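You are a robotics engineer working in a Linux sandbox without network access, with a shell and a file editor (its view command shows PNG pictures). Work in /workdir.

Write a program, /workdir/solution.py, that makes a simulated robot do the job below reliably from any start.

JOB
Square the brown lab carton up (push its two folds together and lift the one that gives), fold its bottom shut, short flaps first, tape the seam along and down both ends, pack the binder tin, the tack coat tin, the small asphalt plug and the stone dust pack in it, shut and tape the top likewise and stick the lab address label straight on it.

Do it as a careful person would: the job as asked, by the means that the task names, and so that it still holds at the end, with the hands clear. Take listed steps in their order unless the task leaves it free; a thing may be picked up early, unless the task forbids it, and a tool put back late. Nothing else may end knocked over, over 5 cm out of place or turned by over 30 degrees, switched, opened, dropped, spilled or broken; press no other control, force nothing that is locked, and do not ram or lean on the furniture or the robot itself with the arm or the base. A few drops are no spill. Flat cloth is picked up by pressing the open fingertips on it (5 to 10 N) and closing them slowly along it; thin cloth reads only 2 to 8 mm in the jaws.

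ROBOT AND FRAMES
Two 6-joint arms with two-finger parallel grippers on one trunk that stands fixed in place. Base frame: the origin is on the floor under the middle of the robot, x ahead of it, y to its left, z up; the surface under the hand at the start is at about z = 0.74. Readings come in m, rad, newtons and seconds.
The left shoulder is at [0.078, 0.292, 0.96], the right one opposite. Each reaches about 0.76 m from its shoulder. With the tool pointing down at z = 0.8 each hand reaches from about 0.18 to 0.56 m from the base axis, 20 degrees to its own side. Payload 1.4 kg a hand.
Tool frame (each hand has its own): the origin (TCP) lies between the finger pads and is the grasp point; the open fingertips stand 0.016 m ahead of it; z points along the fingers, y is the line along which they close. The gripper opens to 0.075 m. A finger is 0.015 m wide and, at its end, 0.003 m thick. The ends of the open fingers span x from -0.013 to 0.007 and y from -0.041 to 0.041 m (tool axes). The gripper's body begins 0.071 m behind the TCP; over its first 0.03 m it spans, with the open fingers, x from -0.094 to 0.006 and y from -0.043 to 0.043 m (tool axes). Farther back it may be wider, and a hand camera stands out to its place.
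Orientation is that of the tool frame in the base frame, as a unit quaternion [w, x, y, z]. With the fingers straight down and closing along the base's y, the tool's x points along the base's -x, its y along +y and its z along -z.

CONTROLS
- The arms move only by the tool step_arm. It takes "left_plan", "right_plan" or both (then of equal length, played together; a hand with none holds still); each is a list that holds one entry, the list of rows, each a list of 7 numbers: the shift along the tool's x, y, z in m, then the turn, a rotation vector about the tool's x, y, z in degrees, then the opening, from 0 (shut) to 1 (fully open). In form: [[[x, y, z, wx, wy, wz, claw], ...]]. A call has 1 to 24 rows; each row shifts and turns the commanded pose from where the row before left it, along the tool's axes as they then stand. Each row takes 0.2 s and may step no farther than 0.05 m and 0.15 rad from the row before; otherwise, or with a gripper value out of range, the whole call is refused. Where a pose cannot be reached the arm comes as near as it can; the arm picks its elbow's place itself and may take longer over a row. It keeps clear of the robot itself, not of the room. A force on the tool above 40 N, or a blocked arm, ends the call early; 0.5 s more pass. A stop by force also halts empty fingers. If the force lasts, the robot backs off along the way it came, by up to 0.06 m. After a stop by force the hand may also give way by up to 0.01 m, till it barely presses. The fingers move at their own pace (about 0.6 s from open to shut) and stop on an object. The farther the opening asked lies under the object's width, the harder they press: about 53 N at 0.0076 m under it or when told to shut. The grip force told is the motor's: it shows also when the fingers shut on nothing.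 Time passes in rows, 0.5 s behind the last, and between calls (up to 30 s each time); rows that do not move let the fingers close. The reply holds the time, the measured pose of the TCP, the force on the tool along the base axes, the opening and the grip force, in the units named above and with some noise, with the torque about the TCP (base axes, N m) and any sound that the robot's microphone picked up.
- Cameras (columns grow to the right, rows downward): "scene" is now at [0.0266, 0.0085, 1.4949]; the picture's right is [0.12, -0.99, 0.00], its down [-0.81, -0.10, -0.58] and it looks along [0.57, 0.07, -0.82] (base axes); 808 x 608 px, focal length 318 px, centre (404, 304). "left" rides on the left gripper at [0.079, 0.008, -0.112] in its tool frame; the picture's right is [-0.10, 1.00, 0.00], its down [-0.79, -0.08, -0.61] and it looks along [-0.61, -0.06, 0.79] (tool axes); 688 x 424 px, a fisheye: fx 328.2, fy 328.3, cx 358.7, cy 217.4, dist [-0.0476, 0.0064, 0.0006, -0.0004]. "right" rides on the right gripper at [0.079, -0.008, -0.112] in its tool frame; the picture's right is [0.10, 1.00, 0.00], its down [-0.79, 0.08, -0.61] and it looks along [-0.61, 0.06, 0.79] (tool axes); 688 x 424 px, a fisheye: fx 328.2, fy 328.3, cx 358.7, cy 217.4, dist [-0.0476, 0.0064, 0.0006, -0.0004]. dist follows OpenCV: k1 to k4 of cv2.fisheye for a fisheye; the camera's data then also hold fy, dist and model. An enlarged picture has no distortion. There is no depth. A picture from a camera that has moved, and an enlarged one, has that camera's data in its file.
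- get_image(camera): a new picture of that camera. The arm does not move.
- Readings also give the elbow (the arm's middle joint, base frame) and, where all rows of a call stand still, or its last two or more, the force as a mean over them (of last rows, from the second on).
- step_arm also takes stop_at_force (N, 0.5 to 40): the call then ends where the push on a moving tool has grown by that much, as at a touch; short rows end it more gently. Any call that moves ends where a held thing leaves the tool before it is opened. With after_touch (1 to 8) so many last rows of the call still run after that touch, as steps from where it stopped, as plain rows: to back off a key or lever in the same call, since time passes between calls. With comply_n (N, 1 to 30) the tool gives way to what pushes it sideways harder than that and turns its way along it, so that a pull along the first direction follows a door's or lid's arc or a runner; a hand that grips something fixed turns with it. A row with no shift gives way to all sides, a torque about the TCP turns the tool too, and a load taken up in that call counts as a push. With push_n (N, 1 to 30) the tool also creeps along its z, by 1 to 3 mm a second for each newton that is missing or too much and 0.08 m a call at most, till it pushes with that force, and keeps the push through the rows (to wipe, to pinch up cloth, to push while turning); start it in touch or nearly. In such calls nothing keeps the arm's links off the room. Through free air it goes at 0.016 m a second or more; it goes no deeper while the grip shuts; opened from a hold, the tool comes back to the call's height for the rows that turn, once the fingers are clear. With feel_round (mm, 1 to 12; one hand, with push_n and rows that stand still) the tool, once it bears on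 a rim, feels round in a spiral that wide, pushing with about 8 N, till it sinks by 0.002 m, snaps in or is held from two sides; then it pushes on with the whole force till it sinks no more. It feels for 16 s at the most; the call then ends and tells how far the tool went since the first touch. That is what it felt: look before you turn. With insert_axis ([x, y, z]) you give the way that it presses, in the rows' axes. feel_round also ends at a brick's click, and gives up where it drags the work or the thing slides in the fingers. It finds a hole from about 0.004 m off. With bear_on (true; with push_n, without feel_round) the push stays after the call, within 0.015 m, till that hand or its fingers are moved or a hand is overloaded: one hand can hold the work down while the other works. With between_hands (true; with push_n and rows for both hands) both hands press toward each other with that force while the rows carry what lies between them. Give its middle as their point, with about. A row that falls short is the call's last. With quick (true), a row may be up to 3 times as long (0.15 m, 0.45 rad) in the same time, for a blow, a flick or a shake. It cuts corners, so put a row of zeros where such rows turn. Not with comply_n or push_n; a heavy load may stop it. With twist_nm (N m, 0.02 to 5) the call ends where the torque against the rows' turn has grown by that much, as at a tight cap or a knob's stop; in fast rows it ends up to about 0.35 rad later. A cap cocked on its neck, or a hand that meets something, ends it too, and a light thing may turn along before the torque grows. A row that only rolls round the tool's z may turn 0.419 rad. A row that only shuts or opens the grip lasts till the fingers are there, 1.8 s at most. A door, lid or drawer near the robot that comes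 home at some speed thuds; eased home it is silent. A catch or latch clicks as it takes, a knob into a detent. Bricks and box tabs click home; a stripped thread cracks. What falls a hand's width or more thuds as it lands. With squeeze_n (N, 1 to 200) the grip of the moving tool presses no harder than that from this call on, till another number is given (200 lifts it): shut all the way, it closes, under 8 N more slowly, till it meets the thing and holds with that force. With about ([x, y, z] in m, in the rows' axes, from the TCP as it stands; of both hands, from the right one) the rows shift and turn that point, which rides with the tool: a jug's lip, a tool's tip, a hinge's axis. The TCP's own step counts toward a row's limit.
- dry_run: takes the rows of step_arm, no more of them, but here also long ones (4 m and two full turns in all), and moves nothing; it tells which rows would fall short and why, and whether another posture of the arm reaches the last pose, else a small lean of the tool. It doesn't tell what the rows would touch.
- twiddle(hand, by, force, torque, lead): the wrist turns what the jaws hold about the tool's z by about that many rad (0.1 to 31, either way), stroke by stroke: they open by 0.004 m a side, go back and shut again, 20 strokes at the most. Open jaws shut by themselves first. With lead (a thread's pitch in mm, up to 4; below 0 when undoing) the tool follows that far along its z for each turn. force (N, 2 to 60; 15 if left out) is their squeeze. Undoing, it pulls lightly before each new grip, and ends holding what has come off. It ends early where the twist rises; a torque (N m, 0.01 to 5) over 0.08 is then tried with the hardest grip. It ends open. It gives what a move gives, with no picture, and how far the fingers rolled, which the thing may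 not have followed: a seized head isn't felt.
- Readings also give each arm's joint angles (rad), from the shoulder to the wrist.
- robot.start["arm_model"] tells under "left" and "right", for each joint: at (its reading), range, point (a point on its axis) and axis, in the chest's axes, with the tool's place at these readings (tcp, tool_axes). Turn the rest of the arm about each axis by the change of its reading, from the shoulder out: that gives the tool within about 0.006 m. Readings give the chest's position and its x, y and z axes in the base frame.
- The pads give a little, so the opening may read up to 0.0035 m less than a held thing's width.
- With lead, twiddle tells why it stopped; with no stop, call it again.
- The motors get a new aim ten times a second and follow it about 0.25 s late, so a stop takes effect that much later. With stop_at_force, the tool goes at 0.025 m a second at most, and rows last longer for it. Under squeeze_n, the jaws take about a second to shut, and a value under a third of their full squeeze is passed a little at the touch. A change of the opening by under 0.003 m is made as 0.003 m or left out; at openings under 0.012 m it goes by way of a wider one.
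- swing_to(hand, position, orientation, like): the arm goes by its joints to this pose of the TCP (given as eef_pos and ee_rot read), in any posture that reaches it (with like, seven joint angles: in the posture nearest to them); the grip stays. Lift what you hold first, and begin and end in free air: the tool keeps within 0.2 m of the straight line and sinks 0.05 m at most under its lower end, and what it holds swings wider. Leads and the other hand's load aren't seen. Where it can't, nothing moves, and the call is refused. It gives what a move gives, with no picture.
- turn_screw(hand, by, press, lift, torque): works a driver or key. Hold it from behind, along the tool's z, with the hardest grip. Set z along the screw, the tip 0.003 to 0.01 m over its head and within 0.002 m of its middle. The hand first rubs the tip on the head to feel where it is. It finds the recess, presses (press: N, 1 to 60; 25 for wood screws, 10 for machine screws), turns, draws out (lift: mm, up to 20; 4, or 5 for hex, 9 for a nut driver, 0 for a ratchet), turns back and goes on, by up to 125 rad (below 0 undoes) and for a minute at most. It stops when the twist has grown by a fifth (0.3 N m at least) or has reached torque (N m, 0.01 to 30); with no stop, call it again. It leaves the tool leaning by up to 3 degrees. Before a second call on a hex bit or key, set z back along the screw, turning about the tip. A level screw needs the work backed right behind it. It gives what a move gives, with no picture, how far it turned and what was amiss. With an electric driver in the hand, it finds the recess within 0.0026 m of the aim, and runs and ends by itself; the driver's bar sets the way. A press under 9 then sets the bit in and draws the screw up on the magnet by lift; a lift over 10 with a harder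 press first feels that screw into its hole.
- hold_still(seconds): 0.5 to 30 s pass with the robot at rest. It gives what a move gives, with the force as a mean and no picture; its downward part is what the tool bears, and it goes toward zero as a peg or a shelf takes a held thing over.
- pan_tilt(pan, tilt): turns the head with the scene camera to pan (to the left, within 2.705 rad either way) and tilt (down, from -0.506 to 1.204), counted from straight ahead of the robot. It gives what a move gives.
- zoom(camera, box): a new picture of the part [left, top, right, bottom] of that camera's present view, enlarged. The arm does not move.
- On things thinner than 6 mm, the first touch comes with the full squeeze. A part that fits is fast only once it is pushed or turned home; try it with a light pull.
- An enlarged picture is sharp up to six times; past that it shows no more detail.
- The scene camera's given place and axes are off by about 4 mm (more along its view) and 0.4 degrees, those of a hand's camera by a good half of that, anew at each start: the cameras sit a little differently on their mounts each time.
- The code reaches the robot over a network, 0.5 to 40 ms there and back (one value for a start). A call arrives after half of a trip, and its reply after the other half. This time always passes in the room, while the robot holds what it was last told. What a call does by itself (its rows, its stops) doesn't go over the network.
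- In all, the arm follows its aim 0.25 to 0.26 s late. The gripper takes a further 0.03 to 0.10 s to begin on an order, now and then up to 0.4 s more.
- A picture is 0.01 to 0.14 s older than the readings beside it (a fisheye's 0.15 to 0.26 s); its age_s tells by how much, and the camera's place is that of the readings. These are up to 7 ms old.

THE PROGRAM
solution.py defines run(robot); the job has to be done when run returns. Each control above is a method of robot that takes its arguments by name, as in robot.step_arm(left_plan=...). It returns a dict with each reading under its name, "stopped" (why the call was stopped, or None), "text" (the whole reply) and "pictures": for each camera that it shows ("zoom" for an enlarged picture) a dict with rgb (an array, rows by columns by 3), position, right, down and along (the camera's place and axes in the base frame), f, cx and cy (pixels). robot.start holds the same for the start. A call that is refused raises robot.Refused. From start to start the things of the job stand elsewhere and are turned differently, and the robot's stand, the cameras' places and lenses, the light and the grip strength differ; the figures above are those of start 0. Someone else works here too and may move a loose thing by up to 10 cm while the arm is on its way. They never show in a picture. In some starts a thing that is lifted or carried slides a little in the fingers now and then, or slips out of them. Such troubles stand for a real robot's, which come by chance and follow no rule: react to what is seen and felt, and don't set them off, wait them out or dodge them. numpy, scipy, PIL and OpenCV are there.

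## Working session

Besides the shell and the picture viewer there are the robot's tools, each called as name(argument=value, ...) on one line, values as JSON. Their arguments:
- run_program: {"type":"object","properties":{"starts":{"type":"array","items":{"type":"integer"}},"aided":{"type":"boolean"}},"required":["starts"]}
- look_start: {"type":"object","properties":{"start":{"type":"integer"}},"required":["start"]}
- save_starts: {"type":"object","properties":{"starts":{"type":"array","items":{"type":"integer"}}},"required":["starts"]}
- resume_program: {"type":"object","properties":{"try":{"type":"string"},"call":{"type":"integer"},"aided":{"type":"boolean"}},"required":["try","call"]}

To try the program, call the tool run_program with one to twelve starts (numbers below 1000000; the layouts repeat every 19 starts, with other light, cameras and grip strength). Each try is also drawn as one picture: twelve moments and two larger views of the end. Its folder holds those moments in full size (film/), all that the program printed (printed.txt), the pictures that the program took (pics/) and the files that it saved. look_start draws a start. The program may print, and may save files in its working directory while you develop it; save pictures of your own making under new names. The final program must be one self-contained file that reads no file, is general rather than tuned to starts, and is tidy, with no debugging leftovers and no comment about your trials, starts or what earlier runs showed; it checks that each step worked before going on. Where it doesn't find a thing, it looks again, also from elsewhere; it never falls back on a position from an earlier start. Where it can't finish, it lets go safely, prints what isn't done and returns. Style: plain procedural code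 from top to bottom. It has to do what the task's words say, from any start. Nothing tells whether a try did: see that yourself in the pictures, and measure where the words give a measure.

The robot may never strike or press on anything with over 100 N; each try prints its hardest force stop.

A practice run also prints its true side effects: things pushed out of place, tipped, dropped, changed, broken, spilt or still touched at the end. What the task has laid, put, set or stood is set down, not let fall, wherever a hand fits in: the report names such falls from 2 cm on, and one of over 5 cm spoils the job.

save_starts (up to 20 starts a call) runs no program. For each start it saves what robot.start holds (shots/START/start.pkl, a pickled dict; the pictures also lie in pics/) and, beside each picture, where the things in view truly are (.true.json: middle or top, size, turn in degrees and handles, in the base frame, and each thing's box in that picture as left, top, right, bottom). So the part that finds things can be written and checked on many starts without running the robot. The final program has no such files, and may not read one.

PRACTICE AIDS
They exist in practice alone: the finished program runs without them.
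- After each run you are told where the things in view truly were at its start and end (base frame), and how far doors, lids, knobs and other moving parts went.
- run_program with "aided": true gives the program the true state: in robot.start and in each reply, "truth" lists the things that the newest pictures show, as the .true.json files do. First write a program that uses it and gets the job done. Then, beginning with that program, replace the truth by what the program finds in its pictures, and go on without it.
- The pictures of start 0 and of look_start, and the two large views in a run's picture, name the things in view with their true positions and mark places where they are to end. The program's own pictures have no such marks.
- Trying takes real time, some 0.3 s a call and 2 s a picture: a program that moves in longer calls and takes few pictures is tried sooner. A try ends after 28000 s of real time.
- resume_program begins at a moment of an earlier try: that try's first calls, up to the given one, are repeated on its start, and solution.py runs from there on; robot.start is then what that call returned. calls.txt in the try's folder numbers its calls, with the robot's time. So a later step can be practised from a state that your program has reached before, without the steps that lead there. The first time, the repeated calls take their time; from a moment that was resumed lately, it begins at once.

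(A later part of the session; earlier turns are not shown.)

run_program(starts=[4,8,13,17], aided=true)

```text
start 4: the program ran to its end; ended at 24 s after 5 calls; force stops 0; side effects: none; picture: runs/070_start4/film.png
truly, at the start (base frame, m): brown lab carton middle [0.41, 0.085, 0.742], turned -90.0 degrees; binder tin middle [0.669, 0.335, 0.758], turned -121.0 degrees; brown lab carton inside top [0.365, 0.085, 0.828], turned -90.0 degrees; tack coat tin middle [0.685, -0.439, 0.758], turned 27.0 degrees; small asphalt plug middle [0.619, 0.047, 0.759], turned 9.0 degrees; stone dust pack middle [0.559, 0.416, 0.757], turned -168.0 degrees; lab address label middle [0.405, 0.33, 0.815], turned -90.0 degrees; brown lab carton back bottom flap middle [0.316, -0.085, 0.752], turned to 0.0 degrees (shut 90.0, open 0.0); label feeder middle [0.431, 0.33, 0.777], turned -90.0 degrees; brown lab carton left bottom flap middle [0.32, 0.125, 0.749], turned to 0.0 degrees (shut 90.0, open 0.0); brown lab carton back wall middle [0.41, -0.085, 0.752], turned to 178.0 degrees (shut 90.0, open 0.0); brown lab carton left wall middle [0.41, 0.125, 0.749], turned to 2.0 degrees (shut 90.0, open 0.0); brown lab carton front bottom flap middle [0.316, 0.085, 0.742], turned to 0.0 degrees (shut 90.0, open 0.0); brown lab carton left top flap middle [0.5, 0.125, 0.749], turned to 0.0 degrees (shut 90.0, open 0.0); brown lab carton back top flap middle [0.504, -0.085, 0.752], turned to 0.0 degrees (shut 90.0, open 0.0); brown lab carton front top flap middle [0.504, 0.085, 0.742], turned to 0.0 degrees (shut 90.0, open 0.0)
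truly, at the end (base frame, m): brown lab carton middle [0.41, 0.085, 0.742], turned -90.0 degrees; binder tin middle [0.669, 0.335, 0.758], turned -121.0 degrees; brown lab carton inside top [0.365, 0.085, 0.828], turned -90.0 degrees; tack coat tin middle [0.685, -0.439, 0.758], turned 27.0 degrees; small asphalt plug middle [0.619, 0.047, 0.759], turned 9.0 degrees; stone dust pack middle [0.559, 0.416, 0.757], turned -168.0 degrees; lab address label middle [0.405, 0.33, 0.815], turned -90.0 degrees; label feeder middle [0.431, 0.33, 0.777], turned -90.0 degrees; red tape gun middle [0.416, -0.321, 0.769], turned 10.0 degrees; brown lab carton left bottom flap middle [0.32, 0.125, 0.749], turned to 0.0 degrees (shut 90.0, open 0.0); brown lab carton right bottom flap middle [0.32, -0.125, 0.745], turned to -0.0 degrees (shut 90.0, open 0.0); brown lab carton left wall middle [0.41, 0.125, 0.749], turned to 2.0 degrees (shut 90.0, open 0.0); brown lab carton right wall middle [0.41, -0.125, 0.745], turned to 2.0 degrees (shut 90.0, open 0.0); brown lab carton back bottom flap middle [0.316, -0.085, 0.752], turned to 0.0 degrees (shut 90.0, open 0.0); brown lab carton front bottom flap middle [0.316, 0.085, 0.742], turned to 0.0 degrees (shut 90.0, open 0.0); brown lab carton back wall middle [0.41, -0.085, 0.752], turned to 178.0 degrees (shut 90.0, open 0.0)
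truly, parts that move: brown lab carton back bottom flap turns from 90 (shut) to 0 (open) degrees: 0 at the start, 0 to 0 on the way, 0 at the end; brown lab carton left bottom flap turns from 90 (shut) to 0 (open) degrees: 0 at the start, 0 to 0 on the way, 0 at the end; brown lab carton back wall turns from 90 (shut) to 0 (open) degrees: 178 at the start, 178 to 178 on the way, 178 at the end; brown lab carton left wall turns from 90 (shut) to 0 (open) degrees: 2 at the start, 2 to 2 on the way, 2 at the end; brown lab carton front bottom flap turns from 90 (shut) to 0 (open) degrees: 0 at the start, 0 to 0 on the way, 0 at the end; brown lab carton left top flap turns from 90 (shut) to 0 (open) degrees: 0 at the start, 0 to 0 on the way, 0 at the end; brown lab carton back top flap turns from 90 (shut) to 0 (open) degrees: 0 at the start, 0 to 0 on the way, 0 at the end; brown lab carton front top flap turns from 90 (shut) to 0 (open) degrees: 0 at the start, 0 to 0 on the way, 0 at the end
2025.4843792915344
2045.9739072322845

start 8: the program ran to its end; ended at 25 s after 5 calls; force stops 0; side effects: none; picture: runs/070_start8/film.png
truly, at the start (base frame, m): brown lab carton middle [0.309, 0.019, 0.742], turned -68.0 degrees; binder tin middle [0.521, 0.065, 0.758], turned 112.0 degrees; brown lab carton inside top [0.268, 0.002, 0.828], turned -68.0 degrees; tack coat tin middle [0.735, -0.369, 0.758], turned -139.0 degrees; small asphalt plug middle [0.556, -0.046, 0.759], turned 47.0 degrees; stone dust pack middle [0.498, 0.401, 0.757], turned -98.0 degrees; lab address label middle [0.254, 0.316, 0.815], turned -107.0 degrees; label feeder middle [0.279, 0.309, 0.777], turned -107.0 degrees; brown lab carton left top flap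 middle [0.377, 0.09, 0.749], turned to 0.0 degrees (shut 90.0, open 0.0); brown lab carton left wall middle [0.294, 0.056, 0.749], turned to 2.0 degrees (shut 90.0, open 0.0); brown lab carton front top flap middle [0.396, 0.054, 0.742], turned to 0.0 degrees (shut 90.0, open 0.0); brown lab carton front bottom flap middle [0.222, -0.016, 0.742], turned to 0.0 degrees (shut 90.0, open 0.0); brown lab carton back bottom flap middle [0.286, -0.174, 0.752], turned to 0.0 degrees (shut 90.0, open 0.0); brown lab carton left bottom flap middle [0.211, 0.023, 0.749], turned to 0.0 degrees (shut 90.0, open 0.0); brown lab carton back wall middle [0.373, -0.138, 0.752], turned to 178.0 degrees (shut 90.0, open 0.0); brown lab carton back top flap middle [0.46, -0.103, 0.752], turned to 0.0 degrees (shut 90.0, open 0.0)
truly, at the end (base frame, m): brown lab carton middle [0.309, 0.019, 0.742], turned -68.0 degrees; binder tin middle [0.521, 0.065, 0.758], turned 112.0 degrees; brown lab carton inside top [0.268, 0.002, 0.828], turned -68.0 degrees; tack coat tin middle [0.735, -0.369, 0.758], turned -139.0 degrees; small asphalt plug middle [0.556, -0.046, 0.759], turned 47.0 degrees; stone dust pack middle [0.498, 0.401, 0.757], turned -98.0 degrees; lab address label middle [0.254, 0.316, 0.815], turned -107.0 degrees; label feeder middle [0.279, 0.309, 0.777], turned -107.0 degrees; red tape gun middle [0.42, -0.355, 0.769], turned 2.0 degrees; brown lab carton back bottom flap middle [0.286, -0.174, 0.752], turned to 0.0 degrees (shut 90.0, open 0.0); brown lab carton back wall middle [0.373, -0.138, 0.752], turned to 178.0 degrees (shut 90.0, open 0.0); brown lab carton left top flap middle [0.377, 0.09, 0.749], turned to 0.0 degrees (shut 90.0, open 0.0); brown lab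 carton back top flap middle [0.46, -0.103, 0.752], turned to 0.0 degrees (shut 90.0, open 0.0); brown lab carton left wall middle [0.294, 0.056, 0.749], turned to 2.0 degrees (shut 90.0, open 0.0); brown lab carton front top flap middle [0.396, 0.054, 0.742], turned to 0.0 degrees (shut 90.0, open 0.0)
truly, parts that move: brown lab carton left top flap turns from 90 (shut) to 0 (open) degrees: 0 at the start, 0 to 0 on the way, 0 at the end; brown lab carton left wall turns from 90 (shut) to 0 (open) degrees: 2 at the start, 2 to 2 on the way, 2 at the end; brown lab carton front top flap turns from 90 (shut) to 0 (open) degrees: 0 at the start, 0 to 0 on the way, 0 at the end; brown lab carton front bottom flap turns from 90 (shut) to 0 (open) degrees: 0 at the start, 0 to 0 on the way, 0 at the end; brown lab carton back bottom flap turns from 90 (shut) to 0 (open) degrees: 0 at the start, 0 to 0 on the way, 0 at the end; brown lab carton left bottom flap turns from 90 (shut) to 0 (open) degrees: 0 at the start, 0 to 0 on the way, 0 at the end; brown lab carton back wall turns from 90 (shut) to 0 (open) degrees: 178 at the start, 178 to 178 on the way, 178 at the end; brown lab carton back top flap turns from 90 (shut) to 0 (open) degrees: 0 at the start, 0 to 0 on the way, 0 at the end
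2024.6724834442139
2045.1173391342163

start 13: the program ran to its end; ended at 25 s after 5 calls; force stops 0; side effects: none; picture: runs/070_start13/film.png
truly, at the start (base frame, m): brown lab carton middle [0.3, 0.156, 0.742], turned -78.0 degrees; binder tin middle [0.473, 0.306, 0.758], turned -99.0 degrees; brown lab carton inside top [0.257, 0.147, 0.828], turned -78.0 degrees; tack coat tin middle [0.552, -0.271, 0.758], turned -71.0 degrees; small asphalt plug middle [0.519, 0.143, 0.759], turned -48.0 degrees; stone dust pack middle [0.46, 0.507, 0.757], turned 3.0 degrees; lab address label middle [0.289, 0.402, 0.815], turned -126.0 degrees; label feeder middle [0.31, 0.387, 0.777], turned -126.0 degrees; brown lab carton back bottom flap middle [0.245, -0.03, 0.752], turned to 0.0 degrees (shut 90.0, open 0.0); brown lab carton back wall middle [0.336, -0.01, 0.752], turned to 178.0 degrees (shut 90.0, open 0.0); brown lab carton front bottom flap middle [0.209, 0.136, 0.742], turned to 0.0 degrees (shut 90.0, open 0.0); brown lab carton back top flap middle [0.428, 0.01, 0.752], turned to 0.0 degrees (shut 90.0, open 0.0); brown lab carton left top flap middle [0.38, 0.214, 0.749], turned to 0.0 degrees (shut 90.0, open 0.0); brown lab carton left wall middle [0.292, 0.195, 0.749], turned to 2.0 degrees (shut 90.0, open 0.0); brown lab carton left bottom flap middle [0.204, 0.176, 0.749], turned to 0.0 degrees (shut 90.0, open 0.0); brown lab carton front top flap middle [0.392, 0.176, 0.742], turned to 0.0 degrees (shut 90.0, open 0.0)
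truly, at the end (base frame, m): brown lab carton middle [0.3, 0.156, 0.742], turned -78.0 degrees; binder tin middle [0.473, 0.306, 0.758], turned -99.0 degrees; brown lab carton inside top [0.257, 0.147, 0.828], turned -78.0 degrees; tack coat tin middle [0.552, -0.271, 0.758], turned -71.0 degrees; small asphalt plug middle [0.519, 0.143, 0.759], turned -48.0 degrees; stone dust pack middle [0.46, 0.507, 0.757], turned 3.0 degrees; lab address label middle [0.289, 0.402, 0.815], turned -126.0 degrees; label feeder middle [0.31, 0.387, 0.777], turned -126.0 degrees; red tape gun middle [0.319, -0.267, 0.769], turned 12.0 degrees; brown lab carton left top flap middle [0.38, 0.214, 0.749], turned to 0.0 degrees (shut 90.0, open 0.0); brown lab carton left wall middle [0.292, 0.195, 0.749], turned to 2.0 degrees (shut 90.0, open 0.0); brown lab carton left bottom flap middle [0.204, 0.176, 0.749], turned to 0.0 degrees (shut 90.0, open 0.0); brown lab carton front top flap middle [0.392, 0.176, 0.742], turned to 0.0 degrees (shut 90.0, open 0.0); brown lab carton front bottom flap middle [0.209, 0.136, 0.742], turned to 0.0 degrees (shut 90.0, open 0.0); brown lab carton right bottom flap middle [0.257, -0.068, 0.745], turned to -0.0 degrees (shut 90.0, open 0.0); brown lab carton right wall middle [0.345, -0.049, 0.745], turned to 2.0 degrees (shut 90.0, open 0.0)
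truly, parts that move: brown lab carton back bottom flap turns from 90 (shut) to 0 (open) degrees: 0 at the start, 0 to 0 on the way, 0 at the end; brown lab carton back wall turns from 90 (shut) to 0 (open) degrees: 178 at the start, 178 to 178 on the way, 178 at the end; brown lab carton front bottom flap turns from 90 (shut) to 0 (open) degrees: 0 at the start, 0 to 0 on the way, 0 at the end; brown lab carton back top flap turns from 90 (shut) to 0 (open) degrees: 0 at the start, 0 to 0 on the way, 0 at the end; brown lab carton left top flap turns from 90 (shut) to 0 (open) degrees: 0 at the start, 0 to 0 on the way, 0 at the end; brown lab carton left wall turns from 90 (shut) to 0 (open) degrees: 2 at the start, 2 to 2 on the way, 2 at the end; brown lab carton left bottom flap turns from 90 (shut) to 0 (open) degrees: 0 at the start, 0 to 0 on the way, 0 at the end; brown lab carton front top flap turns from 90 (shut) to 0 (open) degrees: 0 at the start, 0 to 0 on the way, 0 at the end
2023.6046540737152
2043.8891923427582

start 17: the program ran to its end; ended at 24 s after 5 calls; force stops 0; side effects: none; picture: runs/070_start17/film.png
truly, at the start (base frame, m): brown lab carton middle [0.32, 0.037, 0.742], turned -88.0 degrees; binder tin middle [0.544, 0.196, 0.758], turned -95.0 degrees; brown lab carton inside top [0.275, 0.035, 0.828], turned -88.0 degrees; tack coat tin middle [0.454, -0.572, 0.758], turned 105.0 degrees; small asphalt plug middle [0.574, 0.062, 0.759], turned 178.0 degrees; stone dust pack middle [0.644, 0.352, 0.757], turned 139.0 degrees; lab address label middle [0.388, 0.285, 0.815], turned -55.0 degrees; brown lab carton back wall middle [0.327, -0.132, 0.752], turned to 178.0 degrees (shut 90.0, open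 0.0); label feeder middle [0.409, 0.3, 0.777], turned -55.0 degrees; brown lab carton back bottom flap middle [0.233, -0.136, 0.752], turned to 0.0 degrees (shut 90.0, open 0.0); brown lab carton back top flap middle [0.421, -0.129, 0.752], turned to 0.0 degrees (shut 90.0, open 0.0); brown lab carton left wall middle [0.318, 0.077, 0.749], turned to 2.0 degrees (shut 90.0, open 0.0); brown lab carton front bottom flap middle [0.226, 0.033, 0.742], turned to 0.0 degrees (shut 90.0, open 0.0); brown lab carton left top flap middle [0.408, 0.081, 0.749], turned to 0.0 degrees (shut 90.0, open 0.0); brown lab carton front top flap middle [0.414, 0.041, 0.742], turned to 0.0 degrees (shut 90.0, open 0.0); brown lab carton left bottom flap middle [0.228, 0.074, 0.749], turned to 0.0 degrees (shut 90.0, open 0.0)
truly, at the end (base frame, m): brown lab carton middle [0.32, 0.037, 0.742], turned -88.0 degrees; binder tin middle [0.544, 0.196, 0.758], turned -95.0 degrees; brown lab carton inside top [0.275, 0.035, 0.828], turned -88.0 degrees; tack coat tin middle [0.454, -0.572, 0.758], turned 105.0 degrees; small asphalt plug middle [0.574, 0.062, 0.759], turned 178.0 degrees; stone dust pack middle [0.644, 0.352, 0.757], turned 139.0 degrees; lab address label middle [0.388, 0.285, 0.815], turned -55.0 degrees; red tape gun middle [0.36, -0.331, 0.769], turned 12.0 degrees; label feeder middle [0.409, 0.3, 0.777], turned -55.0 degrees; brown lab carton right wall middle [0.329, -0.173, 0.745], turned to 2.0 degrees (shut 90.0, open 0.0); brown lab carton right bottom flap middle [0.239, -0.176, 0.745], turned to -0.0 degrees (shut 90.0, open 0.0); brown lab carton back wall middle [0.327, -0.132, 0.752], turned to 178.0 degrees (shut 90.0, open 0.0); brown lab carton back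 bottom flap middle [0.233, -0.136, 0.752], turned to 0.0 degrees (shut 90.0, open 0.0); brown lab carton back top flap middle [0.421, -0.129, 0.752], turned to 0.0 degrees (shut 90.0, open 0.0); brown lab carton left wall middle [0.318, 0.077, 0.749], turned to 2.0 degrees (shut 90.0, open 0.0); brown lab carton left bottom flap middle [0.228, 0.074, 0.749], turned to 0.0 degrees (shut 90.0, open 0.0)
truly, parts that move: brown lab carton back wall turns from 90 (shut) to 0 (open) degrees: 178 at the start, 178 to 178 on the way, 178 at the end; brown lab carton back bottom flap turns from 90 (shut) to 0 (open) degrees: 0 at the start, 0 to 0 on the way, 0 at the end; brown lab carton back top flap turns from 90 (shut) to 0 (open) degrees: 0 at the start, 0 to 0 on the way, 0 at the end; brown lab carton left wall turns from 90 (shut) to 0 (open) degrees: 2 at the start, 2 to 2 on the way, 2 at the end; brown lab carton front bottom flap turns from 90 (shut) to 0 (open) degrees: 0 at the start, 0 to 0 on the way, 0 at the end; brown lab carton left top flap turns from 90 (shut) to 0 (open) degrees: 0 at the start, 0 to 0 on the way, 0 at the end; brown lab carton front top flap turns from 90 (shut) to 0 (open) degrees: 0 at the start, 0 to 0 on the way, 0 at the end; brown lab carton left bottom flap turns from 90 (shut) to 0 (open) degrees: 0 at the start, 0 to 0 on the way, 0 at the end
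2024.2904915809631
2044.8131775856018
```

```bash
cd /workdir; ls; ls dev; wc -l dev/*.py | tail -60
```

```text
dev
pics
runs
shots
solution.py
start0
__pycache__
base0.py
carve.py
e1.py
e10.py
e11.py
e12.py
e13.py
e14.py
e15.py
e16.py
e17.py
e18.py
e19.py
e2.py
e20.py
e21.py
e22.py
e23.py
e24.py
e25.py
e26.py
e27.py
e28.py
e29.py
e3.py
e30.py
e31.py
e32.py
e33.py
e34.py
e35.py
e36.py
e37.py
e4.py
e5.py
e6.py
e7.py
e8.py
e9.py
kin.py
layouts.py
lib.py
mock.py
rect.py
search_far.py
search_tape.py
sheet.py
t1.py
t2.py
t3.py
use.sh
vox0.npy
vox1.npy
    8 dev/base0.py
   27 dev/carve.py
   29 dev/e1.py
   17 dev/e10.py
    8 dev/e11.py
   18 dev/e12.py
   34 dev/e13.py
   17 dev/e14.py
   27 dev/e15.py
   40 dev/e16.py
   17 dev/e17.py
    7 dev/e18.py
   27 dev/e19.py
   14 dev/e2.py
   23 dev/e20.py
   22 dev/e21.py
   20 dev/e22.py
   36 dev/e23.py
   32 dev/e24.py
   31 dev/e25.py
   24 dev/e26.py
   19 dev/e27.py
   18 dev/e28.py
   45 dev/e29.py
   20 dev/e3.py
   14 dev/e30.py
   27 dev/e31.py
   33 dev/e32.py
   38 dev/e33.py
   19 dev/e34.py
   23 dev/e35.py
   41 dev/e36.py
    3 dev/e37.py
   31 dev/e4.py
   15 dev/e5.py
   19 dev/e6.py
   23 dev/e7.py
   28 dev/e8.py
   29 dev/e9.py
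   61 dev/kin.py
   29 dev/layouts.py
  335 dev/lib.py
   47 dev/mock.py
   19 dev/rect.py
   21 dev/search_far.py
   45 dev/search_tape.py
   14 dev/sheet.py
   21 dev/t1.py
   19 dev/t2.py
   15 dev/t3.py
 1549 total
```

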